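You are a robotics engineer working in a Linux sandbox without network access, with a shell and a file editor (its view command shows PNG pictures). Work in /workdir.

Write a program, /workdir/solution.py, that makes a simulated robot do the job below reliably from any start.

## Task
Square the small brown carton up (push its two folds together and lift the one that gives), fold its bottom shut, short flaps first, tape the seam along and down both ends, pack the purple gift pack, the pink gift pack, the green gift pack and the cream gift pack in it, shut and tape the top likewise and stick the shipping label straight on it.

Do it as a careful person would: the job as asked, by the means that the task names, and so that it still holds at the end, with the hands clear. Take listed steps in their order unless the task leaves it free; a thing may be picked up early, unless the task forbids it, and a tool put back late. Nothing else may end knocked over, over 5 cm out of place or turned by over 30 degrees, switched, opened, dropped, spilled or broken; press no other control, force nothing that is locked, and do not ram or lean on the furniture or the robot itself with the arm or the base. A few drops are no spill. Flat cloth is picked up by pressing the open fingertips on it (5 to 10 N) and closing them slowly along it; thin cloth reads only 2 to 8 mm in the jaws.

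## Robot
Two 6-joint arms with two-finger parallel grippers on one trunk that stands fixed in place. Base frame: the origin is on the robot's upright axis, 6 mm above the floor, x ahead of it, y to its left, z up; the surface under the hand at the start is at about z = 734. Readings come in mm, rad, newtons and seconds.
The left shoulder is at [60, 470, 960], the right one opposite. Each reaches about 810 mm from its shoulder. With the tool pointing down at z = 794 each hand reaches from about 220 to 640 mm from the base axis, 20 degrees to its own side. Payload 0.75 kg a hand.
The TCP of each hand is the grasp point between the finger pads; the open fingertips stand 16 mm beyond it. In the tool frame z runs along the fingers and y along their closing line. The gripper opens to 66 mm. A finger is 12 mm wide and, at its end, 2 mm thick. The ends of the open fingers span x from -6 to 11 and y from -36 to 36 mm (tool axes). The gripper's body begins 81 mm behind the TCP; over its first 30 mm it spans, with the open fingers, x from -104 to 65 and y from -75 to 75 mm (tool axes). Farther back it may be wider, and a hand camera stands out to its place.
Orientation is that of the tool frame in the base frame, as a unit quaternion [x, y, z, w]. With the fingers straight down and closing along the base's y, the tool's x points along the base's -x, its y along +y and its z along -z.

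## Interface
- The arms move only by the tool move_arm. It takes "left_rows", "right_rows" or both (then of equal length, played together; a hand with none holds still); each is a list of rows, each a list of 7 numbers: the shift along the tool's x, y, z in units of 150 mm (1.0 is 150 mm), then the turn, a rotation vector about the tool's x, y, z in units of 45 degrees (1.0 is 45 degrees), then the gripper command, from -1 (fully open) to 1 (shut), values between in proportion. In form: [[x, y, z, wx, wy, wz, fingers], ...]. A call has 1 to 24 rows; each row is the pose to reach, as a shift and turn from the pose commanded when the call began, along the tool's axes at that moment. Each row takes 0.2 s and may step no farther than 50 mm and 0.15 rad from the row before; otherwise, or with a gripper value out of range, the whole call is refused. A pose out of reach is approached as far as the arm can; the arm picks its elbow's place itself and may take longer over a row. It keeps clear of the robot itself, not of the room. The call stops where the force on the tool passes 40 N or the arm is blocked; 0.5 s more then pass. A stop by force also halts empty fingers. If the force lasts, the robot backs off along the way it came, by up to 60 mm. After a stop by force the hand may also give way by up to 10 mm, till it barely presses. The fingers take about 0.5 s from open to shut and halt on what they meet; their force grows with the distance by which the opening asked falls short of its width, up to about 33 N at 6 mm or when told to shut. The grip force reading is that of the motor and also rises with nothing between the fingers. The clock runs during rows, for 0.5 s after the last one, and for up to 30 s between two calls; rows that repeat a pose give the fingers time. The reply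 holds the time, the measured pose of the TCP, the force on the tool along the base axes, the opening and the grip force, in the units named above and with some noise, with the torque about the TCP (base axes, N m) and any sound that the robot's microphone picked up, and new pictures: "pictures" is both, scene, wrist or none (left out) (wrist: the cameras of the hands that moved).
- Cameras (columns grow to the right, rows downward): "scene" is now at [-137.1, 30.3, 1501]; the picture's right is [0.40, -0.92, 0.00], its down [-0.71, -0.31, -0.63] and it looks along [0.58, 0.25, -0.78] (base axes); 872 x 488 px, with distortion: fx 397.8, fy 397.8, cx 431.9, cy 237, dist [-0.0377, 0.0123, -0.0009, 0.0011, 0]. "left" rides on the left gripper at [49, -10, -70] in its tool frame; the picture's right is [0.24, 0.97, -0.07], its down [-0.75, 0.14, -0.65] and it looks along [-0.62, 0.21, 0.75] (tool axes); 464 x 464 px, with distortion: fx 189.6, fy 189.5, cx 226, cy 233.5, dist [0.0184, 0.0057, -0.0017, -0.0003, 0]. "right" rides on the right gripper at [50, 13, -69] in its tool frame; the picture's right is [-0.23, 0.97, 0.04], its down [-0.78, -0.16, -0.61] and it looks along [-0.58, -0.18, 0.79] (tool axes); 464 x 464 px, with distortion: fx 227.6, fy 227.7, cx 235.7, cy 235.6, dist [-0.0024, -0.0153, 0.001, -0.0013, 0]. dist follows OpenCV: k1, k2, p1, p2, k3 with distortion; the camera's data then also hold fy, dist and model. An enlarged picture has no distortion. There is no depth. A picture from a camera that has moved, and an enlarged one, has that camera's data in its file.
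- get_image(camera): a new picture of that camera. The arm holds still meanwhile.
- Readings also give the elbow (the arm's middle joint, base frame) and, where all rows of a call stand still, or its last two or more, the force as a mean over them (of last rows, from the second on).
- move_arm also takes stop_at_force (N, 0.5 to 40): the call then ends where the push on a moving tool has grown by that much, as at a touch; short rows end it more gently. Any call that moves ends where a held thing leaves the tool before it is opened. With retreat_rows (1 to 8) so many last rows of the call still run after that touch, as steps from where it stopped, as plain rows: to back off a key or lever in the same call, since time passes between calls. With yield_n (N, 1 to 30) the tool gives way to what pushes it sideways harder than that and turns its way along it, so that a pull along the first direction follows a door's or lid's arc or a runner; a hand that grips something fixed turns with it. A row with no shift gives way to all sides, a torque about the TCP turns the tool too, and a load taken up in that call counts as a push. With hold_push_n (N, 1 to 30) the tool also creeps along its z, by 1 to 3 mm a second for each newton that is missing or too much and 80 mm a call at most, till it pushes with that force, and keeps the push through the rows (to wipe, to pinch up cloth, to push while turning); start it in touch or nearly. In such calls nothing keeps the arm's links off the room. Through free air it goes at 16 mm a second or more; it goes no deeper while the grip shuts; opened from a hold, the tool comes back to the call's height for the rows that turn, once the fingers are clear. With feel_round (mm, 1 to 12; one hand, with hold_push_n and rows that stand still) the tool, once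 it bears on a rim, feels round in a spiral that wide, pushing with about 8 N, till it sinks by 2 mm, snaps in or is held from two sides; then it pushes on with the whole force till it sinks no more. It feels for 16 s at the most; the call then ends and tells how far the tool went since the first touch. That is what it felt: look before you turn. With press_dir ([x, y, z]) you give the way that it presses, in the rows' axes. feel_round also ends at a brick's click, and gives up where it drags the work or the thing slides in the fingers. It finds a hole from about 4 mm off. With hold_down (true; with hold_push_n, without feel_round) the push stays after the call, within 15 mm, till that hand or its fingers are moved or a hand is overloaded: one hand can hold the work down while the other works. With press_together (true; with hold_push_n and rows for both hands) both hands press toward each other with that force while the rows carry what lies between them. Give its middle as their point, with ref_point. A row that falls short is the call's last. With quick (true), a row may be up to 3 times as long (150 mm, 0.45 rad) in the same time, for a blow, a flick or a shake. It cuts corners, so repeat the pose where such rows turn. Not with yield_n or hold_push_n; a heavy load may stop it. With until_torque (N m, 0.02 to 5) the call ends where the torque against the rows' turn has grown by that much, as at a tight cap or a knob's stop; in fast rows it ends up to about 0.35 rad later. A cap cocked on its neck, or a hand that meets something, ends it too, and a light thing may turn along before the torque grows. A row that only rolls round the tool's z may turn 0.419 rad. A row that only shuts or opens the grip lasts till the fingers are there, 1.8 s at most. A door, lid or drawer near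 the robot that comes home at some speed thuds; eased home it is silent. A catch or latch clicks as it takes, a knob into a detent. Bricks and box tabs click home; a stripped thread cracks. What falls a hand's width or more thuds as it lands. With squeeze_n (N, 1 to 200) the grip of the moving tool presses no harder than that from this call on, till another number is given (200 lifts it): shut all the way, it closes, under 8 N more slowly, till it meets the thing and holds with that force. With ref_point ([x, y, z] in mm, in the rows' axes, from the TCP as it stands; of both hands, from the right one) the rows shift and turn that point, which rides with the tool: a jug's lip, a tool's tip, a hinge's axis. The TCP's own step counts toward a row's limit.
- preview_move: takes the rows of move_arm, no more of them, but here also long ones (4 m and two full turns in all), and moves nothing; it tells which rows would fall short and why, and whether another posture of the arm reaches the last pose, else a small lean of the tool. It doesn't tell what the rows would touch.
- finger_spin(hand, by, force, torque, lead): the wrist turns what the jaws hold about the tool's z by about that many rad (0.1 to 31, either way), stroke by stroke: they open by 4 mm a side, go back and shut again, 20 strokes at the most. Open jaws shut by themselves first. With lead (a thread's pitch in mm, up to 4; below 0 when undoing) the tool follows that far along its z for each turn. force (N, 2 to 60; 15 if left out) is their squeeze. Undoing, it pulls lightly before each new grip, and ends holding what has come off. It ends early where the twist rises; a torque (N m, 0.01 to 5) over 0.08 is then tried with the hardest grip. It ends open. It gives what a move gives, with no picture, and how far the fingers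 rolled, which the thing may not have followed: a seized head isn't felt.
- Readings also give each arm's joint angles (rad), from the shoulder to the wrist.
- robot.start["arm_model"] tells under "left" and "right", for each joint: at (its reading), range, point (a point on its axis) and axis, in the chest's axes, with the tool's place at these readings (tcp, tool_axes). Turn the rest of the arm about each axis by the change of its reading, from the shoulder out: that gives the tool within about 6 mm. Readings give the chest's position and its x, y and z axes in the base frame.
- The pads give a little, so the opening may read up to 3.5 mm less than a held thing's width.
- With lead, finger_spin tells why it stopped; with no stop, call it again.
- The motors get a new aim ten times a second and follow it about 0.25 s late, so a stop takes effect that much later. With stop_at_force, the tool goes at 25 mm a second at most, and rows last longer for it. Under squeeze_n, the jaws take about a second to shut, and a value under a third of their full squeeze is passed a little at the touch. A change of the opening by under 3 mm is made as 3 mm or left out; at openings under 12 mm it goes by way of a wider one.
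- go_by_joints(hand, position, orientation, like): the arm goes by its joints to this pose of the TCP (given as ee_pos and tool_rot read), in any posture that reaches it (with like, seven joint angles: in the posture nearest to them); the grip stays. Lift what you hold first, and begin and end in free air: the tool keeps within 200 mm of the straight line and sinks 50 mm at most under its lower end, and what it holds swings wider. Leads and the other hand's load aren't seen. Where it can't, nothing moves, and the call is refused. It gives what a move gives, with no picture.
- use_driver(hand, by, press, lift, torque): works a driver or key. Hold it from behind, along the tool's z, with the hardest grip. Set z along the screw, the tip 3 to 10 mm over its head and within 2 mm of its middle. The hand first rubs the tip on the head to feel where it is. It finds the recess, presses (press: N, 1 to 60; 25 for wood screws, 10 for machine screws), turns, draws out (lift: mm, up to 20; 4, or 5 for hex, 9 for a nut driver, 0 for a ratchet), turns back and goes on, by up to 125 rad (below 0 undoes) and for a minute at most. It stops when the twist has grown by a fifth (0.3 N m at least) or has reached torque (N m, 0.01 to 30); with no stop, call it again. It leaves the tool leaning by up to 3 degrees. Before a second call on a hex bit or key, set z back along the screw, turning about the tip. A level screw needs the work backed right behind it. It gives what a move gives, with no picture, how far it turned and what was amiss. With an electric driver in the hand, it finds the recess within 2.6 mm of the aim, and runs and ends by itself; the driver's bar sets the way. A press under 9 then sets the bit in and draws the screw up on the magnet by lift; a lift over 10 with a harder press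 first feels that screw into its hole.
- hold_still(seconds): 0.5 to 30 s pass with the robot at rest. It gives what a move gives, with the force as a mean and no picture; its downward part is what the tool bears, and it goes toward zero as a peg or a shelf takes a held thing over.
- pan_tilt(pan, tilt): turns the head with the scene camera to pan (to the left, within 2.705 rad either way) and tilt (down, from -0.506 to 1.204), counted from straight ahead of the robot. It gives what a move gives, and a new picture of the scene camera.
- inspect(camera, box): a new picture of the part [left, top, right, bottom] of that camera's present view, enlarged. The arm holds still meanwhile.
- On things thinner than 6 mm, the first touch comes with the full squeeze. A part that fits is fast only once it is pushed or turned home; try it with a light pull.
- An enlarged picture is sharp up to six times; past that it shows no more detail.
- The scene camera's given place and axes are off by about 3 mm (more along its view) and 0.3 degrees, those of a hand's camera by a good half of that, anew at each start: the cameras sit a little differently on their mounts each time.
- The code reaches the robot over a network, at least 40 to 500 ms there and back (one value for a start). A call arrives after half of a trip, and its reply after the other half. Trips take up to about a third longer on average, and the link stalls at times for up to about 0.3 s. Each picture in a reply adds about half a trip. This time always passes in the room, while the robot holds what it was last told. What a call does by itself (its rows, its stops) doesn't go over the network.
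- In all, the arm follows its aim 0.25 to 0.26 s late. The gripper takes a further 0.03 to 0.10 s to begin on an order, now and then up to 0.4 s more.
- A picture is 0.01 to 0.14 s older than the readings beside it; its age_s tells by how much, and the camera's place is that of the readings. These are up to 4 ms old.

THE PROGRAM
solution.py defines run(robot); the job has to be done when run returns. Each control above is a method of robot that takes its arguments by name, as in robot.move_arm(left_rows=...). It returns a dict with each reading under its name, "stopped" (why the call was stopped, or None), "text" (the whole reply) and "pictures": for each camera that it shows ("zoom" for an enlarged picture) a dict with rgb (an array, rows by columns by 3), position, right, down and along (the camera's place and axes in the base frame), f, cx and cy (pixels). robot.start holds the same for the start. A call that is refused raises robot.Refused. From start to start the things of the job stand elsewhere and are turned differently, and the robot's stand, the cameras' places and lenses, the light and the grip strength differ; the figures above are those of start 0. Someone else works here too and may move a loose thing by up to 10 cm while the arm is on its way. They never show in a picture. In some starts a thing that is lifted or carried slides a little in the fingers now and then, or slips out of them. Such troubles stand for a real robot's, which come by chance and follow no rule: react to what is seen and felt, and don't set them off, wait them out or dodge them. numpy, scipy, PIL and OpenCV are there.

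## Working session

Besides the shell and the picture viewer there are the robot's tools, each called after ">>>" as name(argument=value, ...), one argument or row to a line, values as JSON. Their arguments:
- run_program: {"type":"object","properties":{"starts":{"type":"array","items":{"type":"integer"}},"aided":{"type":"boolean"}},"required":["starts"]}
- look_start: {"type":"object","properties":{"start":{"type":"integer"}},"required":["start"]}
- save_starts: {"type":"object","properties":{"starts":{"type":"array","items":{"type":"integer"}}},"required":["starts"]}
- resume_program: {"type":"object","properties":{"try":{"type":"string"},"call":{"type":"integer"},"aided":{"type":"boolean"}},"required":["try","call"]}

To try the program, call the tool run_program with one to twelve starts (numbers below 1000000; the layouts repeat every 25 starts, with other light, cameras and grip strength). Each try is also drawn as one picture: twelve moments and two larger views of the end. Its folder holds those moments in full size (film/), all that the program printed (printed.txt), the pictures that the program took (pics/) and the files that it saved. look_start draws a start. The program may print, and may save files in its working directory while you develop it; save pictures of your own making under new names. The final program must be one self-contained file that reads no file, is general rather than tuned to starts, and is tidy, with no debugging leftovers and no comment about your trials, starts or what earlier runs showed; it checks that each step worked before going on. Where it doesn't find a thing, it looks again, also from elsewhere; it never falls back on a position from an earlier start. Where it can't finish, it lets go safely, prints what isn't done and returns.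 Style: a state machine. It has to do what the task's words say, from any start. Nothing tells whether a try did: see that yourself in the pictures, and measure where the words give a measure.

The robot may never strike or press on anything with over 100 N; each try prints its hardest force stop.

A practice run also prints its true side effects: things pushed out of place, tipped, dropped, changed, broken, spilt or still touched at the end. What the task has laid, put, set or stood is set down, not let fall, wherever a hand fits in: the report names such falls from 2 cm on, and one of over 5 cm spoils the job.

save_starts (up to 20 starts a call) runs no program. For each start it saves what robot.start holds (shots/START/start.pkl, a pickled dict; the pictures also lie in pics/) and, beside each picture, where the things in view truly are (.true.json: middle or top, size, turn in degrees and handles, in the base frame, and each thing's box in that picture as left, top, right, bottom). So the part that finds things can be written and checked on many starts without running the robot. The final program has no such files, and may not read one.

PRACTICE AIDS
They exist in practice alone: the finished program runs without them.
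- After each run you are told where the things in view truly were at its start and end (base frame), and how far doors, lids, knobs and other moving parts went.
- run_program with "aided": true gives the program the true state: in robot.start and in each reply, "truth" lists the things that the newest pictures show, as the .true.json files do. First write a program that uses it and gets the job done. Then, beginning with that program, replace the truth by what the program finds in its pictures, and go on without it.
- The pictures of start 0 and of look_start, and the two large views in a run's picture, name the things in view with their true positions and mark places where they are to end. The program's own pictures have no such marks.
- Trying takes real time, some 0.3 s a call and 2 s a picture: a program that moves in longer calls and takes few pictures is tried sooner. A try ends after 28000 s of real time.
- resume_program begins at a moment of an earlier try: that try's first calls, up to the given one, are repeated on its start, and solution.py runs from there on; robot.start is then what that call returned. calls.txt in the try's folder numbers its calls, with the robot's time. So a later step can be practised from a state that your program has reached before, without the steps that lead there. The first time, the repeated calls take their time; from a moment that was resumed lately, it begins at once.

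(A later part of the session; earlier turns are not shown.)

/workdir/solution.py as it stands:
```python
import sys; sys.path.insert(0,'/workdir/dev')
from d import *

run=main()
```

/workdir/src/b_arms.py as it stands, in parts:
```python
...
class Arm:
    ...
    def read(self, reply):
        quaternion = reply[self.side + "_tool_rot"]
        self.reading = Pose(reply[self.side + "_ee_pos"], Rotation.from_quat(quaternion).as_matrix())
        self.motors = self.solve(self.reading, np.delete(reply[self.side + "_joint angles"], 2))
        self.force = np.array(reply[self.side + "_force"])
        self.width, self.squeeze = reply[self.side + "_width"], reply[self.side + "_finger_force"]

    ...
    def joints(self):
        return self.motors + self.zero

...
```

```bash
cd /workdir && sed -n 441,700p src/g_job.py
```

```text
        rig.press(right, 14)
        rig.move({left: [ways[left][5], ways[left][5].shifted(90 * outward + 60 * Z)]}, mm=20)
        self.bench.see_carton(carton.folded({2: 90, 3: 45}), loose=(3,))
        return self.hold_lid

    def fold_top_short_flaps(self):
        """Push the far short flap so far in that it stays down; the left hand holds the near one down on the packs."""
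        rig, left, right = self.rig, self.left, self.right
        carton = self.bench.see_carton(loose=(2, 3, 0, 1))
        outward = carton.frame.R[:, 0]
        if carton.upper[2] > -15:
            return self.fold_top_long_flap if carton.upper[2] > 25 else self.spread_flaps

        def pad(side, fold, out=None):
            out = out or np.interp(fold, (96, 150), (57, 50))
            if side > 0:
                return carton.pad("left", fold, out, -25, -1, -15 if fold < 100 else 3, 10)
            return carton.pad("right", fold, out, np.interp(fold, (110, 150), (-5, 24)), -1, np.interp(fold, (140, 160), (0, 8)), 20)

        rig.fingers(rig.arms, SHUT, squeeze_n=200)
        for arm, way in self.both(pad, (-12, 115), (-18, 60), (96,)).items():
            rig.begin(arm, way)
        rig.move(self.both(pad, (-18, 60)), mm=15)
        self.bench.carton = carton.folded({0: 50, 1: 80})
        rig.move(self.both(pad, *[(fold,) for fold in range(0, 97, 12)]), mm=8)
        rig.move({left: pad(1, 104), right: pad(-1, 120)}, mm=4)
        rig.press(left, 14)
        rig.move({right: [pad(-1, fold) for fold in (130, 145, 160, 172)]}, mm=6)
        rig.move({right: [*(pad(-1, fold) for fold in (140, 115, 90)), pad(-1, 30, 110), pad(-1, 30, 130).shifted(-160 * outward)]})
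        carton = self.bench.see_carton(carton.folded({0: 106, 1: 90}), loose=(1,))
        if carton.upper[1] < 78:
            raise Trouble("the far short flap does not stay down")
        rig.move({left: [carton.pad("left", fold, 74, -25, -1, 5, 10).turned(Z, -30) for fold in (88, 100)]}, mm=5)
        rig.press(left, 14)
        return self.fold_top_long_flap

    def fold_top_long_flap(self):
        """The right hand folds its long flap over the short ones, which frees the left hand."""
        rig, left, right, carton = self.rig, self.left, self.right, self.bench.carton
        self.again = self.fold_top_short_flaps
        outward = carton.frame.R[:, 0]
        way = [carton.fork("front", fold, np.interp(fold, (0, 60), (64, 52)), -25, -1, 27) for fold in (-40, -20, *range(0, 91, 15), 96)]
        rig.fingers([right], OPEN)
        rig.begin(right, [way[0].shifted(30 * (Z - outward)), *way])
        rig.move({right: way[0]}, mm=15)
        self.bench.carton = carton.folded({2: 15})
        rig.move({right: way[1:]}, mm=5)
        rig.press(right, 14)
        if left.pose.gap(carton.frame)[0] < 200:
            rig.move({left: [left.pose.shifted(130 * Z + 20 * outward), left.pose.shifted(140 * Z + 200 * outward)]}, mm=20)
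        self.bench.see_carton(carton.folded({0: 90, 1: 90, 2: 90}), loose=(3,))
        return self.hold_lid

    def hold_lid(self):
        """The left hand folds its long flap and takes over the other one too."""
        rig, left, right = self.rig, self.left, self.right
        self.again = self.check_tape
        if self.bench.carton.tape:
            self.slide_carton(self.UPRIGHT if self.bench.carton.lower else self.BOTTOM_UP)
        carton = self.bench.carton
        outward = carton.frame.R[:, 0]
        steps = [(fold, 69, 55) for fold in np.linspace(min(38, carton.upper[3] - 12), 78, 6)]
        way = [carton.poke(fold, out, 30, slope) for fold, out, slope in (*steps, (84, 80, 60), (86, 100, 65), (93, 100, 65))]
        rig.fingers([left], SHUT)
        rig.begin(left, [way[0].shifted(50 * outward + 30 * Z), *way])
        rig.move({left: way[0]}, mm=15)
        rig.move({left: way[1:]}, mm=6)
        rig.press(left, 20)
        if right.pose.gap(carton.frame)[0] < 200:
            rig.move({right: right.pose.shifted(80 * Z - 120 * outward)})
        rig.park(right)
        if min(self.bench.see_carton(replace(carton, upper=(90,) * 4), loose=() if carton.tape else (2, 3)).upper[2:]) < 82:
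            raise Trouble("the long flaps are not down")
        return self.take_gun

    # ------------------------------------------------------------ taping

    def gun_way(self, gun):
        """The hand's way down to the lying gun and up with it, and the joints at both ends.

        Lifted level, the gun would turn in the fingers; so it is first rolled up on its roller's rim. Where the wrist
        needs it, the gun is swung round meanwhile, or even before, on the bench."""
        outward = unit((gun @ Gun.HANDLE - self.right.shoulder) * (X + Y))
        for early, lean, swing in itertools.product((0, 0.5, 1), range(2, 15, 2), (0, -20, -40, -60, -80, 25, 50, 75)):
            hand = (gun @ Gun.GRIP).turned(outward, lean, gun @ Gun.HANDLE)
            way = [hand.shifted(gun.R @ by) for by in ((-8, 0, 70), (-8, 0, 4), (0, 0, 0))]
            way += [hand.turned(Z, swing * early, gun.p)] if early else []
            way += [gun.turned(Z, swing * max(early, part)) @ Gun.GRIP.turned(X, roll, Gun.RIM).shifted(lift * Z)
                    for part, roll, lift in ((0.2, 28, 0), (0.5, 52, 0), (1, 58, 120))]
            first, last = (self.right.postures(pose)[1] for pose in (way[0], way[-1]))
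            if self.right.leeway(way, first) > 0.03 and self.right.leeway(way[:2:-1], last, straight=0.3) > 0:
                return way, first, last
        raise Trouble("the tape gun's place is out of reach")

    def grasp_gun(self):
        rig, bench, right = self.rig, self.bench, self.right
        rig.fingers([right], opening(50))
        bench.see_gun()
        rig.travel(right, self.gun_way(bench.gun)[1])
        gun = bench.still_there(right, Gun.SHAPE, bench.gun)
        way = self.gun_way(gun)[0]
        rig.move({right: way[1:3]}, mm=10)
        rig.settle({right: way[2]})
        rig.fingers([right], SHUT)
        if abs(right.width - 24) > 6:
            raise Trouble("the gun's handle is not between the fingers")
        self.gun_home, self.gun_place = self.gun_home or gun, self.gun_place or gun
        self.gun_grip, bench.gun = Gun.GRIP, None
        right.held = [solid for droop in (0, 28) for solid in moved(Gun.GRIP.turned(Y, -droop).inverse(), Gun.BULK)]
        right.load = 4.0
        rig.move({right: way[3:]}, mm=12, rad=0.08)

    def take_gun(self):
        """Bring the gun beside the carton, and measure how it sits in the hand and where the head sees its tape.

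        A stop of either arm ends the left hand's push on the lid. Where tape did not stick before, the next pass runs
        a little to one side."""
        right, self.again = self.right, self.check_tape
        if self.left.astray:
            self.rig.press(self.left, 20)
        self.check_unmoved(12)
        self.again = self.take_gun
        self.grasp_gun()
        self.rig.travel(right, right.postures(self.gun_hand(138, -150, 35, 80))[1])
        view = self.eyes.wrist(right).unshaded()
        gun, share = find_held([view], Gun.SHAPE, right.pose @ Gun.GRIP.inverse(), Gun.HANDLE, (3, 1, 3, 1, 10, 1))
        if share < 0.4 or (gun @ Gun.GRIP).gap(right.pose)[1] > 0.13 + 0.05 * self.setbacks(self.take_gun):
            raise Trouble("the tape gun sits askew in the hand")
        aside, plainness = find_band(self.eyes.close(moved(gun, Gun.BULK)), gun)
        aside = aside * (plainness > 0.2) + (0, 5, -5)[self.setbacks(self.lay_tape, self.check_tape) % 3]
        self.gun_grip = (gun @ Pose(aside * Z)).inverse() @ right.pose
        return self.lay_tape

    def gun_hand(self, x, y, z, slope, twist=0.0):
        """The hand with the gun's roller at a place in the seam's frame, and the handle at a slope.

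        Twisted against the handle, the jaws give like a spring, which presses the roller on evenly."""
        gun = self.bench.carton.seam @ Pose.placing(Gun.ROLLER, (x, y, z), aim(-Y, x=X * cos(slope) - Z * sin(slope)))
        return gun @ self.gun_grip.turned(Z, -twist, Gun.HANDLE)

    def roll(self, *steps, mm=4.0, onward=True):
        """Take the gun through these steps; gives what was heard."""
        self.rig.heard = ""
        way = [self.gun_hand(*step).shifted(self.gun_sag * Z) for step in steps]
        self.rig.move({self.right: way}, mm=mm, rad=min(0.08, mm / 100), onward=onward)
        return self.rig.heard

    def roller_height(self, hand):
        return (self.bench.carton.seam.inverse() @ hand @ self.gun_grip.inverse() @ Gun.ROLLER)[2]

    def lay_tape(self):
        """Roll the tape up the far end, along the seam and down the near end, and tip the gun to cut it.

        The jaws press hardest while they are being pried open, so on each face the twist grows; a weak grip needs more
        of it. How far the lid pries them tells the roller's true height."""
        rig, left, right = self.rig, self.left, self.right
        self.again, self.gun_sag, handle = self.take_gun, 0.0, right.width
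        least = np.interp(right.squeeze, (21, 33), (15, 7)) + (0, 3, -1)[self.setbacks(self.check_tape) % 3]
        for twist in (least, least + 4):
            self.roll((162, -60, 6, 86), (160, 0, -34, 85), (158, 0, -60, 82), mm=12, onward=False)
            self.gun_sag = self.roller_height(right.goal) - self.roller_height(right.pose)
            self.roll((124, 3, -58, 81), (121, 4, -56, 81, twist))
            if "rip" in self.roll((121, 2, -32, 79, twist + 1), (121, 1, -10, 74, twist + 2)):
                break
            self.roll((165, 0, -14, 80), (165, -60, 30, 85), mm=12)
        else:
            raise Trouble("the tape did not take")
        self.roll((121, 0, 6, 72, twist + 2), (124, -2, 15, 64), (110, -4, 12, 52), (104, -5, 0, 48, 3), (50, -6, 0, 45, 5))
        aside = self.bench.carton.poke(90, 36, 0, 65)
        rig.move({left: [left.pose.shifted(15 * Z), aside.shifted(15 * Z), aside.shifted(-3 * Z)]}, mm=8)
        rig.press(left, 20)
        self.roll((-40, -6, 0, 45, 9), (-95, -4, 0, 41, 11))
        higher = 8 - 7.6 * (right.width - handle) - self.roller_height(right.pose)
        self.gun_sag -= higher
        self.roll((-138, 0, 1, 37, 13), (-150, 0, -4, 32))
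        self.gun_sag = self.roller_height(right.goal) - self.roller_height(right.pose) - higher
        self.roll((-128, 0, -12, 32), (-122, 0, -10, 33, -twist - 1))
        self.roll((-122, 0, -51, 33, -twist - 3))
        for slope in (44, 51, 58):
            if "snap" in self.roll((-122, 0, -53, slope, -twist)):
                break
        self.roll((-160, 0, -50, 48, 2 - twist), (-178, 0, 10, 48, 2 - twist), mm=6)
        self.roll((-185, -30, 45, 60), (-120, -190, 60, 62), mm=12)
        return self.put_gun_back

    def lay_gun_down(self):
        rig, right = self.rig, self.right
        way, _, joints = self.gun_way(self.gun_place)
        rig.travel(right, joints)
        rig.move({right: way[:1:-1]}, mm=10, rad=0.08)
        right.held, right.load = [], 0.0
        rig.fingers([right], opening(40))
        rig.move({right: [way[1], way[0].shifted(40 * Z)]}, mm=20)
        self.bench.gun = self.gun_place

    def put_gun_back(self):
        self.again = self.check_gun_back
        if self.bench.carton.lower:
            self.gun_place = self.gun_home
        self.lay_gun_down()
        self.rig.move({self.left: [self.left.pose.shifted(40 * Z), self.left.pose.shifted(150 * (Y + Z))]})
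        return self.check_gun_back

    def check_gun_back(self):
        self.rig.park(self.left, self.right)
        self.bench.see_gun()
        shift, angle = self.bench.gun.gap(self.gun_place)
        if shift > 35 or angle > 0.35:
            self.grasp_gun()
            raise Trouble("the tape gun was not back in its place")
        return self.check_tape

    def check_tape(self):
        """The tape has to cover the whole seam and reach well down both ends."""
        bench = self.bench
        carton = bench.see_one_of((replace(bench.carton, upper=(90,) * 4, tape=(0, 0)), ()),
                                  (replace(bench.carton, upper=(90, 90, 50, 50), tape=()), (2, 3, 3)))
        view, down = self.eyes.close(carton.blocks()), range(12, 38, 5)
        seam = find_tape(view, carton.seam, range(-110, 111, 5)).all(1)
        if seam.mean() < 0.25:
            self.again = self.fold_top_short_flaps if carton.lower else self.turn_carton
            raise Trouble("no tape holds the long flaps down")
        carton = bench.see_carton(replace(carton, upper=(90,) * 4, tape=(0, 0)))
        near, far = (carton.seam @ Pose(123.5 * way * X, aim(way * X, x=-Z)) for way in (-1, 1))
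        near = find_tape(view, near, down).any(1)
        far = find_tape(self.look(self.right, far @ (-90, -30, 110), far @ (25, 0, 0)), far, down).any(1)
        self.rig.park(self.right)
        self.again = self.hold_lid
        if seam.mean() < 0.92 or min(near.mean(), far.mean()) < 0.8:
            raise Trouble(f"tape covers {seam.mean():.0%} of the seam, {near.mean():.0%} and {far.mean():.0%} of the ends")
        self.tick("shut and tape its top" if carton.lower else "shut and tape its bottom")
        return self.clear_feeder if carton.lower else self.flip_carton

    # ------------------------------------------------------------ packing

    def flip_carton(self):
        """Hold the carton between both hands' tips and roll it over. The right hand comes in askew, to clear the platform."""
        rig, bench = self.rig, self.bench
        self.slide_carton(self.BOTTOM_UP)
        carton, self.again = bench.carton, self.check_flipped
        askew = 8 + 5 * self.setbacks(self.flip_carton)

        def tip(side, out, lift, roll, frame=carton.frame):
            ahead = turn(Z, askew * (side < 0 and roll == 0)) @ (-side * X * cos(10) - Z * sin(10))
            axes = turn(ahead, -side * (roll + 55)) @ aim(ahead, x=Z)
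            return frame @ Pose.placing(TIP, (side * (89 + out), 0, lift - 27), axes)

        bulk = [tip(side, out, -28, 180, Pose()) @ self.left.points(0) for side in (1, -1) for out in (-10, 20)]
        bulk.append(lattice([box((-89, 89), (-124, 124), (-120, -120))]))
        there = bench.roomiest(carton.frame, [carton.frame.shifted(by) for by in grid(40, 50, 10)], np.concatenate(bulk))
        over = [(-17, 0, 0), *[(-17, 78, roll) for roll in range(0, 181, 45)], (-17, 30, 180, there), (-17, -31, 180, there)]
        rig.fingers(rig.arms, SHUT)
        for arm, way in self.both(tip, (50, 60, 0), *over).items():
            rig.begin(arm, way)
        rig.move(self.both(tip, (12, 0, 0)), mm=20)
        rig.settle({self.left: tip(1, 12, 0, 0), self.right: tip(-1, 12, 0, 0)}, 3)
        rig.move(self.both(tip, *over), mm=10, rad=0.1)
        bench.carton = replace(carton, frame=there)
        rig.move(self.both(tip, (15, -28, 180, there), (50, 100, 180, there)), mm=10)
        return self.check_flipped
```

```bash
cd /workdir && sed -n 701,930p src/g_job.py
```

```text
    def check_flipped(self):
        bench, before = self.bench, self.bench.carton
        self.again = self.flip_carton
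        self.rig.park(self.left, self.right)
        flipped = Carton(level(*before.frame.p[:2], bench.table + Carton.LID, before.frame.yaw), 180 - before.corner, lower=90.0)
        if not bench.see_one_of((flipped, ()), (before, ())).lower:
            raise Trouble("the carton has not turned over")
        return self.spread_flaps

    def spread_flaps(self):
        """Bend both long flaps outward to make room for the hand, and bring the carton within its reach."""
        rig = self.rig
        carton, there = self.bench.see_carton(loose=(2, 3)), self.station(self.UPRIGHT)
        rig.fingers(rig.arms, opening(45))
        ways = {}
        for arm, side, fold in ((self.left, "back", carton.upper[3]), (self.right, "front", carton.upper[2])):
            steps = [(0, fold, 125), (0, fold, 50), *[(k / 4, fold - (65 + fold) * k / 4, 50) for k in (1, 2, 3, 4)],
                     (1, -49, 50), (1, -32, 50), (1, -32, 125)]
            ways[arm] = rig.begin(arm, *([replace(carton, frame=carton.frame.toward(there.frame, part)).pinch(side, 0, out, facing, lean, bend)
                                          for part, bend, out in steps] for lean in (0, -10, 10, -20, 20) for facing in (1, -1)))
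        rig.move({arm: way[1] for arm, way in ways.items()}, mm=15)
        rig.fingers(rig.arms, SHUT)
        self.check_pinch(*rig.arms)
        self.bench.carton = there.folded({2: -28, 3: -28})
        rig.move({arm: way[2:-1] for arm, way in ways.items()}, mm=6)
        rig.fingers(rig.arms, OPEN)
        rig.move({arm: way[-1] for arm, way in ways.items()}, mm=15)
        rig.park(*rig.arms)
        if max(self.bench.see_carton(loose=(2, 3)).upper[2:]) > -18:
            raise Trouble("the long flaps do not stay spread")
        return self.pack_gift if self.bench.packs else self.fold_top_short_flaps

    def pack_grasp(self, top, height):
        """The best way to take a pack: the hand in the pack's frame, and its way down."""
        bench, left = self.bench, self.left
        near = [Rig.PLATFORM, *bench.carton.blocks()]
        options = []
        for frame in (f for f in (top, top @ level(0, 0, 0, 180)) if f.R[1, 0] > -0.3):
            for lean, roll in itertools.product(range(12, 43, 6), range(-21, 28, 3)):
                grip = Pose.placing(TIP, (-14, 0, 9 - height), aim(-Z * cos(lean) - X * sin(lean), x=X))
                hand = (frame @ grip).turned(frame.R[:, 0], -roll, frame @ grip @ TIP)
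                hand = hand.shifted(Z * max(0, 33 * abs(sin(roll)) - 6) - frame.R[:, 1] * roll / 9)
                stretch = np.linalg.norm(hand @ (0, 0, -left.HAND) + 50 * Z - left.shoulder)
                room = self.rig.clearance(left, [hand, hand.shifted(50 * Z)], near, 66).min()
                liked, wrung = np.interp(top.p[0], (480, 560), (0, 6)), max(0, abs(left.postures(hand)[0][5]) - 2.7)
                cost = abs(roll - liked) + lean / 2 + 3 * max(0, 12 - room) + 5 * max(0, stretch - 592) + 500 * wrung
                options.append((cost, grip, [hand.shifted(50 * Z), hand]))
        return min(options, key=lambda option: option[0])[1:]

    def free_pack(self, colour):
        """Slide a pack that lies too far off, or too close to another, for a sound grasp, under the open fingertips."""
        rig, bench, left = self.rig, self.bench, self.left
        pack = bench.packs[colour]
        room = lattice([*pack.shape, box((-20, 20), (-36, 36), (-12, -12))], 15)
        along, across, _ = pack.top.inverse() @ left.shoulder
        away = math.hypot(max(0, abs(along) - 140), across)
        cramped = distances(pack.top @ room, bench.neighbours(colour)).min() < 1
        if pack.top.p[2] > bench.table + 42 or not (away > 600 or cramped):
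            return
        near, deep = np.sign(across) * Y, np.interp(away, (250, 650), (7, 13))
        frames = [pack.top.shifted(max(0, away - 560) * pack.top.R @ near + by) for by in ((0, 0, 0), *grid(40, 100, 10))]
        by = bench.roomiest(frames[0], frames, room, colour).p - pack.top.p
        hands = [pack.top @ Pose.placing((10, 0, 16), -10 * near * (away > 600), aim(-Z * cos(lean) - near * sin(lean), x=near))
                 for lean in (30, 20, 10, 0)]
        way = rig.begin(left, *([hand.shifted(35 * Z), hand, hand.shifted(by), hand.shifted(by + 70 * Z)] for hand in hands))
        hand = bench.still_there(left, pack.shape, pack.top) @ pack.top.inverse() @ way[1]
        rig.move({left: [hand.shifted(20 * Z), hand.shifted(-deep * Z)]}, mm=5)
        rig.move({left: hand.shifted(by + (2 - deep) * Z)}, mm=6, onward=True)
        rig.move({left: left.pose.shifted(70 * Z)}, mm=12)
        rig.park(left)
        bench.see_pack(colour)

    def take_pack(self, colour):
        """Lift a pack off the bench; gives the hand in the pack's frame."""
        rig, bench, left = self.rig, self.bench, self.left
        for other in bench.packs if self.setbacks(self.clear_packs, self.pack_gift) else [colour]:
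            bench.see_pack(other)
        rig.fingers([left], OPEN)
        self.free_pack(colour)
        pack = bench.packs[colour]
        _, width, height = pack.size
        rig.begin(left, self.pack_grasp(pack.top, height)[1])
        top = bench.still_there(left, pack.shape, pack.top, rise=0.01 + abs(pack.top.p[2] - height - bench.table) / 3)
        bench.packs[colour] = replace(pack, top=top)
        grip, self.way_back = self.pack_grasp(top, height)
        rig.move({left: self.way_back}, mm=8)
        rig.fingers([left], SHUT, squeeze_n=14)
        if not width - 6 < left.width < width + 12:
            raise Trouble(f"the {colour} gift pack is not between the fingers")
        left.held = moved(grip.inverse(), pack.shape)
        rig.move({left: self.way_back[0].shifted(20 * unit(left.shoulder - left.pose.p))}, mm=10)
        return grip

    def pack_gift(self):
        """Take the next pack and lay it in the carton."""
        rig, bench, left = self.rig, self.bench, self.left
        colour = next(c for c in self.SLOTS if c in bench.packs)
        along, pile, roll = self.SLOTS[colour]
        carton = bench.see_carton()
        grip = self.take_pack(colour)
        shape, (_, width, height) = bench.packs[colour].shape, bench.packs[colour].size

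        def hand(y, z, tilt=0.0):
            return carton.frame @ Pose((0, y, z + width / 2 * sin(tilt)), turn(X, tilt)) @ grip

        rest = self.piles[pile] + height - 45
        above = hand(0.55 * along, height + 145).turned(carton.frame.R[:, 1], 15)
        rig.travel(left, left.postures(above)[0])
        self.check_unmoved()
        rig.move({left: hand(0.55 * along, height + 75)}, mm=20)
        expected = left.pose @ grip.inverse()
        seen, share = find_held([self.eyes.wrist(left).unprinted(expected.p)], shape, expected, grip.p, (6, 1, 4, 2, 10, 2))
        askew = vec(*seen.gap(expected)) @ (1, 100) > 40
        if askew and self.setbacks(self.pack_gift) < 1 + (share > 0.7):
            raise Trouble(f"the {colour} gift pack sits askew in the fingers")
        if share > 0.4 and not askew:
            grip = Pose(seen.inverse() @ left.pose.p, grip.R)
        rig.move({left: [hand(0.55 * along, height + 65, roll / 2), hand(along, rest + 45, roll), hand(along, rest, roll)]}, mm=8)
        rig.settle({left: hand(along, rest, roll)}, 3)
        if left.width < width - 6:
            raise Trouble(f"the {colour} gift pack has slipped out")
        left.held = []
        rig.fingers([left], max(OPEN, opening(left.width + 9)))
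        rig.move({left: [hand(along, rest + 45, roll), hand(0.55 * along, height + 100)]}, mm=15)
        laid = carton.frame @ Pose((0, along, rest))
        share = slide([self.eyes.wrist(left).unprinted(laid.p)], shape, laid, (12, 7, 4, 3))[1]
        rig.move({left: above})
        rig.park(left)
        if share < 0.3 and bench.pack_in(self.eyes.scene(), colour):
            raise Trouble(f"the {colour} gift pack does not lie in the carton")
        del bench.packs[colour]
        self.piles[pile] += height
        self.tick(f"pack the {colour} gift pack")
        return self.pack_gift if bench.packs else self.fold_top_short_flaps

    def lay_back(self, arm):
        if arm.pose.gap(self.bench.carton.frame)[0] < 140:
            self.rig.move({arm: arm.pose.shifted(Z * (self.bench.table + 220 - arm.pose.p[2]))}, mm=15)
        self.rig.move({arm: self.rig.begin(arm, self.way_back)}, mm=8)

    # ------------------------------------------------------------ labelling

    def clear_feeder(self):
        """Slide the carton away from the label's feeder."""
        self.slide_carton(self.LABELLING)
        return self.take_label

    def take_label(self):
        """Pinch the end of the label that stands out from its feeder, as flatly as there is room for, and peel it off."""
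        rig, bench, right = self.rig, self.bench, self.right
        bench.see_label()
        near = [*bench.carton.blocks(), *moved(bench.gun, Gun.BULK)]

        def way(label, slope, grip):
            hand = label @ Pose.placing(TIP, (15 - Label.LENGTH / 2, 0, -3), turn(Y, slope) @ grip)
            return [hand @ Pose((0, 0, -45)), hand, hand.shifted(Z * (50 + 100 * sin(slope)))]

        for slope, swing in sorted(itertools.product(range(20, 70, 5), (0, 15, -15, 30)), key=lambda pair: 3 * pair[0] + abs(pair[1])):
            grip = aim(turn(Z, swing)[:, 0], y=-Z)
            poses = way(bench.label, slope, grip)
            joints = right.postures(poses[0])[0]
            if rig.clearance(right, poses, near, 24).min() > 8 and right.leeway(poses, joints) > 0.12:
                break
        rig.fingers([right], opening(24), squeeze_n=200)
        rig.travel(right, joints)
        poses = way(bench.still_there(right, [*Label.EDGE, Label.FEEDER], bench.label, rise=3), slope, grip)
        rig.move({right: poses[1]}, mm=8)
        rig.settle({right: poses[1]})
        rig.fingers([right], SHUT)
        right.held = [box((-70, 70), (-30, 30), (0, 125))]
        rig.move({right: poses[2]}, mm=8)
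        rig.park(right)
        if label_stands_out(self.eyes.close(moved(bench.label, Label.EDGE)), bench.label) > 0.5:
            raise Trouble("the label is still on its feeder")
        self.label_grip, self.way_back = Pose(R=grip), poses[:0:-1]
        return self.stick_label

    def stick_label(self):
        """Lay the label down from its free end on, let go with the fingertips clear of the lid, and wipe it on."""
        rig, left, right = self.rig, self.left, self.right
        place = self.bench.see_carton().seam @ self.LABEL_PLACE

        def hand(slope, lift=0.0, back=0.0):
            at = (57 - 99 * cos(slope) - back, 0, 3 + lift + 99 * sin(slope))
            return place @ Pose.placing(TIP, at, turn(Y, 36) @ self.label_grip.R)

        def finger(x, lift):
            return place @ Pose.placing((-4, 0, 16), (x, 0, lift), aim(-Y * sin(50) - Z * cos(50), x=Z))

        rig.begin(right, [hand(45, 80), hand(0)])
        self.check_unmoved()
        rig.move({right: hand(45, 25)}, mm=20)
        self.again, right.held = self.check_label, []
        rig.move({right: [hand(slope) for slope in (45, 30, 15, 3)]}, mm=5)
        rig.begin(left, [finger(35, 60), finger(35, 0)])
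        rig.move({left: [finger(35, 15), finger(35, -8)]}, mm=6, grip=SHUT)
        rig.move({right: hand(8)}, mm=1, onward=True, ease=opening(10))
        rig.move({right: [hand(8, 3, 30), hand(8, 45, 80)]}, mm=5)
        rig.park(right)
        rig.move({left: [finger(*step) for step in ((-54, -8), (-54, 15), (0, 15), (0, -8), (54, -8), (54, 60))]}, mm=6)
        rig.park(left)
        return self.check_label

    def check_label(self):
        """The label has to lie wholly on the lid, and straight."""
        carton = self.bench.see_carton()
        label, share = find_stuck_label(self.eyes.close(carton.blocks()[:4]), carton.seam @ self.LABEL_PLACE)
        if share < 0.5:
            self.again = self.take_label
            raise Trouble("the label is not on the carton")
        label = carton.seam.inverse() @ label
        if abs(label.yaw) < 8 and abs(label.p[1]) + Label.WIDTH / 2 < Carton.SHORT / 2 + 5:
            self.tick("stick the label on")
        return None

    def tick(self, item):
        if item in self.to_do:
            self.to_do.remove(item)


def run(robot):
    Job(robot).run()
```

```bash
cd /workdir && python3 - <<'E'
p='src/a_geometry.py'
s=open(p).read()
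if not s.startswith('"""'):
    s='"""Square up a carton, tape its bottom, pack four gift packs, tape its top and label it.\n\nLengths are in millimetres; angles are in degrees, but for those of the joints."""\n\n'+s
    open(p,'w').write(s)
E
cat src/*.py > solution.py && python3 -c "
import importlib.util
s=importlib.util.spec_from_file_location('s','solution.py');m=importlib.util.module_from_spec(s)
import sys; sys.modules['s']=m
s.loader.exec_module(m);print(m.run)" && head -8 solution.py && grep -n "open(\|import " solution.py && rm -rf old/src_144 && cp -r src old/src_144 && sync
```

```text
<function run at 0x7fa62bd41580>
"""Square up a carton, tape its bottom, pack four gift packs, tape its top and label it.

Lengths are in millimetres; angles are in degrees, but for those of the joints."""

import collections
import contextlib
import copy
import itertools
5:import collections
6:import contextlib
7:import copy
8:import itertools
9:import math
10:import re
11:from dataclasses import dataclass, replace
13:import cv2
14:import numpy as np
15:from scipy import ndimage
16:from scipy.spatial.transform import Rotation
```

>>> run_program(
  starts=[1000,1001,1002,1003,1004,1005,1006,1007,1008,1009,1010,1011],
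)

```text
start 1000: the program ran to its end; ended at 1097 s after 506 calls; force stops 0; side effects: none; picture: runs/144_start1000/film.png
truly, at the start (base frame, mm): small brown carton middle [398.0, 157.0, 735.0], turned -92.0 degrees; purple gift pack middle [483.0, 373.0, 751.0], turned -100.0 degrees; small brown carton inside top [354.0, 159.0, 822.0], turned -92.0 degrees; pink gift pack middle [607.0, 362.0, 751.0], turned -56.0 degrees; green gift pack middle [389.0, 376.0, 751.0], turned 70.0 degrees; cream gift pack middle [292.0, 419.0, 751.0], turned 89.0 degrees; shipping label middle [625.0, -158.0, 809.0], turned -92.0 degrees; small brown carton back bottom flap middle [297.0, -9.0, 745.0], turned to 0.0 degrees (shut 90.0, open 0.0); small brown carton back wall middle [391.0, -13.0, 745.0], turned to 178.0 degrees (shut 90.0, open 0.0); small brown carton front bottom flap middle [305.0, 161.0, 735.0], turned to 0.0 degrees (shut 90.0, open 0.0); small brown carton left bottom flap middle [310.0, 196.0, 742.0], turned to 0.0 degrees (shut 90.0, open 0.0); small brown carton left wall middle [400.0, 192.0, 742.0], turned to 2.0 degrees (shut 90.0, open 0.0); small brown carton back top flap middle [485.0, -17.0, 745.0], turned to 0.0 degrees (shut 90.0, open 0.0); small brown carton front top flap middle [492.0, 153.0, 735.0], turned to 0.0 degrees (shut 90.0, open 0.0); small brown carton left top flap middle [490.0, 188.0, 742.0], turned to 0.0 degrees (shut 90.0, open 0.0); red tape gun middle [396.0, -294.0, 763.0], turned 60.0 degrees
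truly, at the end (base frame, mm): small brown carton middle [389.0, 2.0, 786.0], turned -174.0 degrees; purple gift pack middle [323.0, 80.0, 758.0], turned -85.0 degrees; green gift pack middle [314.0, 78.0, 792.0], turned 96.0 degrees; cream gift pack middle [378.0, 88.0, 788.0], turned 96.0 degrees; shipping label middle [379.0, 55.0, 839.0], turned -84.0 degrees; red tape gun middle [397.0, -289.0, 763.0], turned 60.0 degrees; white liner pad middle [466.0, -612.0, 748.0], turned -86.0 degrees; small brown carton back wall middle [372.0, 175.0, 786.0], turned to 90.1 degrees (shut 90.0, open 0.0); small brown carton back top flap middle [376.0, 132.0, 837.0], turned to 90.2 degrees (shut 90.0, open 0.0)
truly, parts that move: small brown carton back bottom flap turns from 90 (shut) to 0 (open) degrees: 0 at the start, -0.1 to 90.3 on the way, 90 at the end; small brown carton back wall turns from 90 (shut) to 0 (open) degrees: 178 at the start, 45.9 to 178 on the way, 90.1 at the end; small brown carton front bottom flap turns from 90 (shut) to 0 (open) degrees: 0 at the start, 0 to 90.4 on the way, 90 at the end; small brown carton left bottom flap turns from 90 (shut) to 0 (open) degrees: 0 at the start, -1.2 to 162.2 on the way, 89.7 at the end; small brown carton left wall turns from 90 (shut) to 0 (open) degrees: 2 at the start, 2 to 134.1 on the way, 89.9 at the end; small brown carton back top flap turns from 90 (shut) to 0 (open) degrees: 0 at the start, -36.2 to 90.3 on the way, 90.2 at the end; small brown carton front top flap turns from 90 (shut) to 0 (open) degrees: 0 at the start, -36.5 to 90.3 on the way, 90.2 at the end; small brown carton left top flap turns from 90 (shut) to 0 (open) degrees: 0 at the start, 0 to 159.1 on the way, 89.9 at the end

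start 1001: the program ran to its end; ended at 1165 s after 505 calls; force stops 0; side effects: none; picture: runs/144_start1001/film.png
truly, at the start (base frame, mm): small brown carton middle [378.0, 60.0, 737.0], turned -99.0 degrees; purple gift pack middle [364.0, 347.0, 752.0], turned -127.0 degrees; small brown carton inside top [334.0, 67.0, 824.0], turned -99.0 degrees; pink gift pack middle [479.0, 327.0, 752.0], turned -82.0 degrees; green gift pack middle [597.0, 325.0, 752.0], turned -115.0 degrees; cream gift pack middle [710.0, 328.0, 752.0], turned -96.0 degrees; shipping label middle [672.0, -265.0, 811.0], turned -93.0 degrees; small brown carton left wall middle [383.0, 95.0, 744.0], turned to 2.0 degrees (shut 90.0, open 0.0); small brown carton left bottom flap middle [294.0, 108.0, 744.0], turned to 0.0 degrees (shut 90.0, open 0.0); small brown carton back bottom flap middle [260.0, -94.0, 747.0], turned to 0.0 degrees (shut 90.0, open 0.0); small brown carton back wall middle [352.0, -108.0, 747.0], turned to 178.0 degrees (shut 90.0, open 0.0); small brown carton left top flap middle [472.0, 81.0, 744.0], turned to 0.0 degrees (shut 90.0, open 0.0); small brown carton front bottom flap middle [285.0, 74.0, 737.0], turned to 0.0 degrees (shut 90.0, open 0.0); small brown carton back top flap middle [445.0, -122.0, 747.0], turned to 0.0 degrees (shut 90.0, open 0.0); small brown carton front top flap middle [471.0, 46.0, 737.0], turned to 0.0 degrees (shut 90.0, open 0.0)
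truly, at the end (base frame, mm): small brown carton middle [395.0, -1.0, 788.0], turned -176.0 degrees; purple gift pack middle [329.0, 83.0, 759.0], turned -86.0 degrees; small brown carton inside top [390.0, 86.0, 743.0], turned -176.0 degrees; pink gift pack middle [391.0, 100.0, 755.0], turned -87.0 degrees; green gift pack middle [315.0, 92.0, 791.0], turned -88.0 degrees; cream gift pack middle [383.0, 99.0, 788.0], turned -88.0 degrees; shipping label middle [388.0, 47.0, 841.0], turned -86.0 degrees; red tape gun middle [446.0, -439.0, 765.0], turned 4.0 degrees; small brown carton back wall middle [383.0, 173.0, 788.0], turned to 90.4 degrees (shut 90.0, open 0.0); small brown carton back top flap middle [386.0, 130.0, 839.0], turned to 89.7 degrees (shut 90.0, open 0.0)
truly, parts that move: small brown carton left wall turns from 90 (shut) to 0 (open) degrees: 2 at the start, 2 to 134.3 on the way, 89.6 at the end; small brown carton left bottom flap turns from 90 (shut) to 0 (open) degrees: 0 at the start, -1.6 to 163.9 on the way, 90.7 at the end; small brown carton back bottom flap turns from 90 (shut) to 0 (open) degrees: 0 at the start, 0 to 90.1 on the way, 90 at the end; small brown carton back wall turns from 90 (shut) to 0 (open) degrees: 178 at the start, 45.7 to 178 on the way, 90.4 at the end; small brown carton left top flap turns from 90 (shut) to 0 (open) degrees: 0 at the start, 0 to 159.4 on the way, 89.9 at the end; small brown carton front bottom flap turns from 90 (shut) to 0 (open) degrees: 0 at the start, 0 to 90.5 on the way, 90 at the end; small brown carton back top flap turns from 90 (shut) to 0 (open) degrees: 0 at the start, -40.8 to 89.8 on the way, 89.7 at the end; small brown carton front top flap turns from 90 (shut) to 0 (open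) degrees: 0 at the start, -40.9 to 90.3 on the way, 90.1 at the end

start 1002: the program ran to its end; ended at 1100 s after 534 calls; force stops 0; side effects: none; picture: runs/144_start1002/film.png
truly, at the start (base frame, mm): small brown carton middle [434.0, 166.0, 733.0], turned -103.0 degrees; purple gift pack middle [564.0, 496.0, 749.0], turned -74.0 degrees; small brown carton inside top [391.0, 176.0, 819.0], turned -103.0 degrees; pink gift pack middle [241.0, 331.0, 749.0], turned 102.0 degrees; green gift pack middle [319.0, 455.0, 749.0], turned 98.0 degrees; cream gift pack middle [480.0, 399.0, 749.0], turned 46.0 degrees; shipping label middle [634.0, -121.0, 806.0], turned -81.0 degrees; small brown carton back bottom flap middle [306.0, 21.0, 743.0], turned to 0.0 degrees (shut 90.0, open 0.0); small brown carton back wall middle [397.0, 0.0, 743.0], turned to 178.0 degrees (shut 90.0, open 0.0); small brown carton front bottom flap middle [343.0, 186.0, 733.0], turned to 0.0 degrees (shut 90.0, open 0.0); small brown carton left bottom flap middle [354.0, 220.0, 740.0], turned to 0.0 degrees (shut 90.0, open 0.0); small brown carton back top flap middle [489.0, -20.0, 743.0], turned to 0.0 degrees (shut 90.0, open 0.0); small brown carton left wall middle [442.0, 200.0, 740.0], turned to 2.0 degrees (shut 90.0, open 0.0); small brown carton front top flap middle [526.0, 146.0, 733.0], turned to 0.0 degrees (shut 90.0, open 0.0); small brown carton left top flap middle [530.0, 181.0, 740.0], turned to 0.0 degrees (shut 90.0, open 0.0); red tape gun middle [402.0, -305.0, 760.0], turned 57.0 degrees
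truly, at the end (base frame, mm): small brown carton middle [391.0, -7.0, 783.0], turned -177.0 degrees; purple gift pack middle [323.0, 77.0, 756.0], turned -88.0 degrees; small brown carton inside top [386.0, 79.0, 739.0], turned -177.0 degrees; pink gift pack middle [392.0, 95.0, 752.0], turned 94.0 degrees; green gift pack middle [314.0, 74.0, 791.0], turned 94.0 degrees; cream gift pack middle [381.0, 78.0, 787.0], turned 93.0 degrees; shipping label middle [387.0, 39.0, 837.0], turned -87.0 degrees; red tape gun middle [407.0, -300.0, 760.0], turned 56.0 degrees; white liner pad middle [500.0, -565.0, 744.0], turned -82.0 degrees; small brown carton back wall middle [381.0, 166.0, 783.0], turned to 90.1 degrees (shut 90.0, open 0.0); small brown carton back top flap middle [383.0, 123.0, 834.0], turned to 90.2 degrees (shut 90.0, open 0.0)
truly, parts that move: small brown carton back bottom flap turns from 90 (shut) to 0 (open) degrees: 0 at the start, 0 to 90.2 on the way, 90 at the end; small brown carton back wall turns from 90 (shut) to 0 (open) degrees: 178 at the start, 46.1 to 178 on the way, 90.1 at the end; small brown carton front bottom flap turns from 90 (shut) to 0 (open) degrees: 0 at the start, 0 to 90.4 on the way, 90 at the end; small brown carton left bottom flap turns from 90 (shut) to 0 (open) degrees: 0 at the start, -1.4 to 163.6 on the way, 89.7 at the end; small brown carton back top flap turns from 90 (shut) to 0 (open) degrees: 0 at the start, -48.6 to 90.3 on the way, 90.2 at the end; small brown carton left wall turns from 90 (shut) to 0 (open) degrees: 2 at the start, 2 to 133.9 on the way, 89.9 at the end; small brown carton front top flap turns from 90 (shut) to 0 (open) degrees: 0 at the start, -48.5 to 90.3 on the way, 90.2 at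 the end; small brown carton left top flap turns from 90 (shut) to 0 (open) degrees: 0 at the start, 0 to 159.9 on the way, 89.9 at the end

start 1003: the program ran to its end; ended at 796 s after 366 calls; force stops 0; side effects: none; picture: runs/144_start1003/film.png
truly, at the start (base frame, mm): small brown carton middle [440.0, 53.0, 743.0], turned -102.0 degrees; purple gift pack middle [334.0, 389.0, 758.0], turned -87.0 degrees; small brown carton inside top [396.0, 62.0, 830.0], turned -102.0 degrees; pink gift pack middle [662.0, 220.0, 758.0], turned -79.0 degrees; green gift pack middle [549.0, 341.0, 758.0], turned -75.0 degrees; cream gift pack middle [423.0, 346.0, 758.0], turned -83.0 degrees; shipping label middle [712.0, -182.0, 817.0], turned -95.0 degrees; small brown carton left bottom flap middle [359.0, 106.0, 750.0], turned to 0.0 degrees (shut 90.0, open 0.0); small brown carton back bottom flap middle [314.0, -94.0, 753.0], turned to 0.0 degrees (shut 90.0, open 0.0); small brown carton front bottom flap middle [348.0, 72.0, 743.0], turned to 0.0 degrees (shut 90.0, open 0.0); small brown carton left wall middle [447.0, 88.0, 750.0], turned to 2.0 degrees (shut 90.0, open 0.0); small brown carton back wall middle [405.0, -113.0, 753.0], turned to 178.0 degrees (shut 90.0, open 0.0); small brown carton left top flap middle [535.0, 69.0, 750.0], turned to 0.0 degrees (shut 90.0, open 0.0); small brown carton back top flap middle [497.0, -132.0, 753.0], turned to 0.0 degrees (shut 90.0, open 0.0); small brown carton front top flap middle [532.0, 34.0, 743.0], turned to 0.0 degrees (shut 90.0, open 0.0)
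truly, at the end (base frame, mm): small brown carton middle [344.0, -62.0, 794.0], turned 155.0 degrees; purple gift pack middle [328.0, 41.0, 765.0], turned -113.0 degrees; small brown carton inside top [381.0, 16.0, 749.0], turned 155.0 degrees; pink gift pack middle [662.0, 220.0, 758.0], turned -79.0 degrees; green gift pack middle [549.0, 341.0, 758.0], turned -75.0 degrees; cream gift pack middle [423.0, 346.0, 758.0], turned -83.0 degrees; shipping label middle [712.0, -182.0, 817.0], turned -95.0 degrees; red tape gun middle [490.0, -342.0, 770.0], turned 17.0 degrees; small brown carton back top flap middle [423.0, 115.0, 883.0], turned to -27.6 degrees (shut 90.0, open 0.0); small brown carton front top flap middle [336.0, -81.0, 883.0], turned to -27.9 degrees (shut 90.0, open 0.0); small brown carton right top flap middle [269.0, 69.0, 884.0], turned to 0.1 degrees (shut 90.0, open 0.0)
truly, parts that move: small brown carton left bottom flap turns from 90 (shut) to 0 (open) degrees: 0 at the start, -2.2 to 163.3 on the way, 91.2 at the end; small brown carton back bottom flap turns from 90 (shut) to 0 (open) degrees: 0 at the start, 0 to 90.4 on the way, 90.3 at the end; small brown carton front bottom flap turns from 90 (shut) to 0 (open) degrees: 0 at the start, 0 to 90.5 on the way, 90.3 at the end; small brown carton left wall turns from 90 (shut) to 0 (open) degrees: 2 at the start, 2 to 134.2 on the way, 88.5 at the end; small brown carton back wall turns from 90 (shut) to 0 (open) degrees: 178 at the start, 45.8 to 178 on the way, 91.5 at the end; small brown carton left top flap turns from 90 (shut) to 0 (open) degrees: 0 at the start, 0 to 0.1 on the way, 0.1 at the end; small brown carton back top flap turns from 90 (shut) to 0 (open) degrees: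 0 at the start, -48.4 to 1.5 on the way, -27.6 at the end; small brown carton front top flap turns from 90 (shut) to 0 (open) degrees: 0 at the start, -48.4 to 2.4 on the way, -27.9 at the end
pack_gift: a thing is no longer where it was
pack_gift: a thing is no longer where it was
pack_gift: a thing is no longer where it was
pack_gift: a thing is no longer where it was
pack_gift: a thing is no longer where it was
Not done: pack the pink gift pack; pack the green gift pack; pack the cream gift pack; shut and tape its top; stick the label on.

start 1004: the program ran to its end; ended at 1175 s after 569 calls; force stops 0; side effects: none; picture: runs/144_start1004/film.png
truly, at the start (base frame, mm): purple gift pack middle [294.0, 342.0, 760.0], turned -81.0 degrees; small brown carton inside top [306.0, 46.0, 833.0], turned -74.0 degrees; pink gift pack middle [384.0, 307.0, 760.0], turned -93.0 degrees; green gift pack middle [514.0, 172.0, 760.0], turned -79.0 degrees; cream gift pack middle [592.0, 332.0, 760.0], turned -57.0 degrees; shipping label middle [596.0, -272.0, 819.0], turned -73.0 degrees; small brown carton back wall middle [396.0, -105.0, 756.0], turned to 178.0 degrees (shut 90.0, open 0.0); small brown carton back bottom flap middle [306.0, -131.0, 756.0], turned to 0.0 degrees (shut 90.0, open 0.0); small brown carton left wall middle [339.0, 92.0, 753.0], turned to 2.0 degrees (shut 90.0, open 0.0); small brown carton front bottom flap middle [259.0, 32.0, 746.0], turned to 0.0 degrees (shut 90.0, open 0.0); small brown carton back top flap middle [486.0, -79.0, 756.0], turned to 0.0 degrees (shut 90.0, open 0.0); small brown carton left bottom flap middle [253.0, 67.0, 753.0], turned to 0.0 degrees (shut 90.0, open 0.0); small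 brown carton front top flap middle [439.0, 84.0, 746.0], turned to 0.0 degrees (shut 90.0, open 0.0); small brown carton left top flap middle [426.0, 117.0, 753.0], turned to 0.0 degrees (shut 90.0, open 0.0); red tape gun middle [353.0, -353.0, 773.0], turned 61.0 degrees; gold ribbon reel middle [671.0, 396.0, 755.0], turned -109.0 degrees
truly, at the end (base frame, mm): small brown carton middle [395.0, -3.0, 796.0], turned -175.0 degrees; purple gift pack middle [327.0, 77.0, 768.0], turned -85.0 degrees; pink gift pack middle [389.0, 84.0, 764.0], turned -87.0 degrees; green gift pack middle [316.0, 76.0, 800.0], turned -84.0 degrees; cream gift pack middle [378.0, 97.0, 797.0], turned -87.0 degrees; shipping label middle [385.0, 42.0, 850.0], turned -85.0 degrees; red tape gun middle [361.0, -344.0, 773.0], turned 59.0 degrees; white liner pad middle [400.0, -710.0, 758.0], turned -90.0 degrees; small brown carton back wall middle [379.0, 170.0, 796.0], turned to 90.1 degrees (shut 90.0, open 0.0); small brown carton back top flap middle [383.0, 127.0, 847.0], turned to 90.0 degrees (shut 90.0, open 0.0)
truly, parts that move: small brown carton back wall turns from 90 (shut) to 0 (open) degrees: 178 at the start, 46.6 to 178 on the way, 90.1 at the end; small brown carton back bottom flap turns from 90 (shut) to 0 (open) degrees: 0 at the start, 0 to 90.2 on the way, 90 at the end; small brown carton left wall turns from 90 (shut) to 0 (open) degrees: 2 at the start, 2 to 133.4 on the way, 89.9 at the end; small brown carton front bottom flap turns from 90 (shut) to 0 (open) degrees: 0 at the start, -0.5 to 90.3 on the way, 90 at the end; small brown carton back top flap turns from 90 (shut) to 0 (open) degrees: 0 at the start, -33.3 to 90 on the way, 90 at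 the end; small brown carton left bottom flap turns from 90 (shut) to 0 (open) degrees: 0 at the start, -1.9 to 161.9 on the way, 89.7 at the end; small brown carton front top flap turns from 90 (shut) to 0 (open) degrees: 0 at the start, -32.5 to 90.3 on the way, 90.1 at the end; small brown carton left top flap turns from 90 (shut) to 0 (open) degrees: 0 at the start, 0 to 159.2 on the way, 89.8 at the end
clear_packs: the pink gift pack is not between the fingers
take_gun: the tape gun sits askew in the hand

start 1005: the program ran to its end; ended at 1055 s after 505 calls; force stops 0; side effects: none; picture: runs/144_start1005/film.png
truly, at the start (base frame, mm): purple gift pack middle [474.0, 351.0, 762.0], turned 89.0 degrees; small brown carton inside top [412.0, 99.0, 833.0], turned -97.0 degrees; pink gift pack middle [366.0, 351.0, 762.0], turned 92.0 degrees; green gift pack middle [558.0, 314.0, 762.0], turned -84.0 degrees; cream gift pack middle [667.0, 352.0, 762.0], turned -129.0 degrees; shipping label middle [675.0, -242.0, 820.0], turned -112.0 degrees; small brown carton back bottom flap middle [344.0, -65.0, 756.0], turned to 0.0 degrees (shut 90.0, open 0.0); small brown carton back wall middle [437.0, -75.0, 756.0], turned to 178.0 degrees (shut 90.0, open 0.0); small brown carton front bottom flap middle [363.0, 104.0, 746.0], turned to 0.0 degrees (shut 90.0, open 0.0); small brown carton left bottom flap middle [371.0, 139.0, 753.0], turned to 0.0 degrees (shut 90.0, open 0.0); small brown carton left wall middle [460.0, 128.0, 753.0], turned to 2.0 degrees (shut 90.0, open 0.0); small brown carton back top flap middle [530.0, -86.0, 756.0], turned to 0.0 degrees (shut 90.0, open 0.0); small brown carton front top flap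 middle [550.0, 83.0, 746.0], turned to 0.0 degrees (shut 90.0, open 0.0); small brown carton left top flap middle [550.0, 118.0, 753.0], turned to 0.0 degrees (shut 90.0, open 0.0)
truly, at the end (base frame, mm): small brown carton middle [390.0, -8.0, 797.0], turned -175.0 degrees; purple gift pack middle [322.0, 72.0, 769.0], turned 96.0 degrees; pink gift pack middle [387.0, 78.0, 766.0], turned 95.0 degrees; green gift pack middle [312.0, 74.0, 805.0], turned -86.0 degrees; cream gift pack middle [376.0, 80.0, 801.0], turned -87.0 degrees; shipping label middle [385.0, 39.0, 850.0], turned -86.0 degrees; red tape gun middle [462.0, -433.0, 774.0], turned -10.0 degrees; small brown carton back wall middle [375.0, 165.0, 797.0], turned to 90.3 degrees (shut 90.0, open 0.0); small brown carton back top flap middle [378.0, 122.0, 848.0], turned to 89.6 degrees (shut 90.0, open 0.0); white liner pad middle [479.0, -692.0, 758.0], turned -90.0 degrees
truly, parts that move: small brown carton back bottom flap turns from 90 (shut) to 0 (open) degrees: 0 at the start, 0 to 90 on the way, 90 at the end; small brown carton back wall turns from 90 (shut) to 0 (open) degrees: 178 at the start, 46.6 to 178 on the way, 90.3 at the end; small brown carton front bottom flap turns from 90 (shut) to 0 (open) degrees: 0 at the start, 0 to 90.5 on the way, 90 at the end; small brown carton left bottom flap turns from 90 (shut) to 0 (open) degrees: 0 at the start, -2.8 to 164.2 on the way, 89.8 at the end; small brown carton left wall turns from 90 (shut) to 0 (open) degrees: 2 at the start, 2 to 133.4 on the way, 89.7 at the end; small brown carton back top flap turns from 90 (shut) to 0 (open) degrees: 0 at the start, -44.3 to 89.6 on the way, 89.6 at the end; small brown carton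 front top flap turns from 90 (shut) to 0 (open) degrees: 0 at the start, -44.4 to 90.3 on the way, 90.1 at the end; small brown carton left top flap turns from 90 (shut) to 0 (open) degrees: 0 at the start, 0 to 160.8 on the way, 89.9 at the end

start 1006: the program ran to its end; ended at 1082 s after 525 calls; force stops 0; side effects: none; picture: runs/144_start1006/film.png
truly, at the start (base frame, mm): small brown carton middle [354.0, 74.0, 749.0], turned -92.0 degrees; purple gift pack middle [530.0, 365.0, 766.0], turned -71.0 degrees; small brown carton inside top [309.0, 76.0, 836.0], turned -92.0 degrees; pink gift pack middle [256.0, 331.0, 766.0], turned -67.0 degrees; green gift pack middle [412.0, 406.0, 766.0], turned 58.0 degrees; cream gift pack middle [561.0, 96.0, 766.0], turned -92.0 degrees; shipping label middle [582.0, -240.0, 822.0], turned -92.0 degrees; small brown carton back wall middle [347.0, -95.0, 759.0], turned to 178.0 degrees (shut 90.0, open 0.0); small brown carton back top flap middle [441.0, -99.0, 759.0], turned to 0.0 degrees (shut 90.0, open 0.0); small brown carton back bottom flap middle [253.0, -92.0, 759.0], turned to 0.0 degrees (shut 90.0, open 0.0); small brown carton left wall middle [355.0, 109.0, 756.0], turned to 2.0 degrees (shut 90.0, open 0.0); small brown carton front top flap middle [448.0, 71.0, 749.0], turned to 0.0 degrees (shut 90.0, open 0.0); small brown carton front bottom flap middle [260.0, 78.0, 749.0], turned to 0.0 degrees (shut 90.0, open 0.0); small brown carton left top flap middle [445.0, 106.0, 756.0], turned to 0.0 degrees (shut 90.0, open 0.0); small brown carton left bottom flap middle [265.0, 113.0, 756.0], turned to 0.0 degrees (shut 90.0, open 0.0); label feeder middle [608.0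, -241.0, 785.0], turned -92.0 degrees
truly, at the end (base frame, mm): small brown carton middle [386.0, -1.0, 800.0], turned -175.0 degrees; purple gift pack middle [320.0, 79.0, 773.0], turned -88.0 degrees; pink gift pack middle [382.0, 83.0, 770.0], turned -85.0 degrees; green gift pack middle [310.0, 80.0, 811.0], turned 95.0 degrees; cream gift pack middle [373.0, 84.0, 807.0], turned -87.0 degrees; shipping label middle [382.0, 46.0, 852.0], turned -84.0 degrees; red tape gun middle [377.0, -379.0, 776.0], turned 67.0 degrees; small brown carton back wall middle [372.0, 172.0, 800.0], turned to 90.0 degrees (shut 90.0, open 0.0); small brown carton back top flap middle [375.0, 129.0, 851.0], turned to 89.5 degrees (shut 90.0, open 0.0); white liner pad middle [424.0, -694.0, 760.0], turned -86.0 degrees
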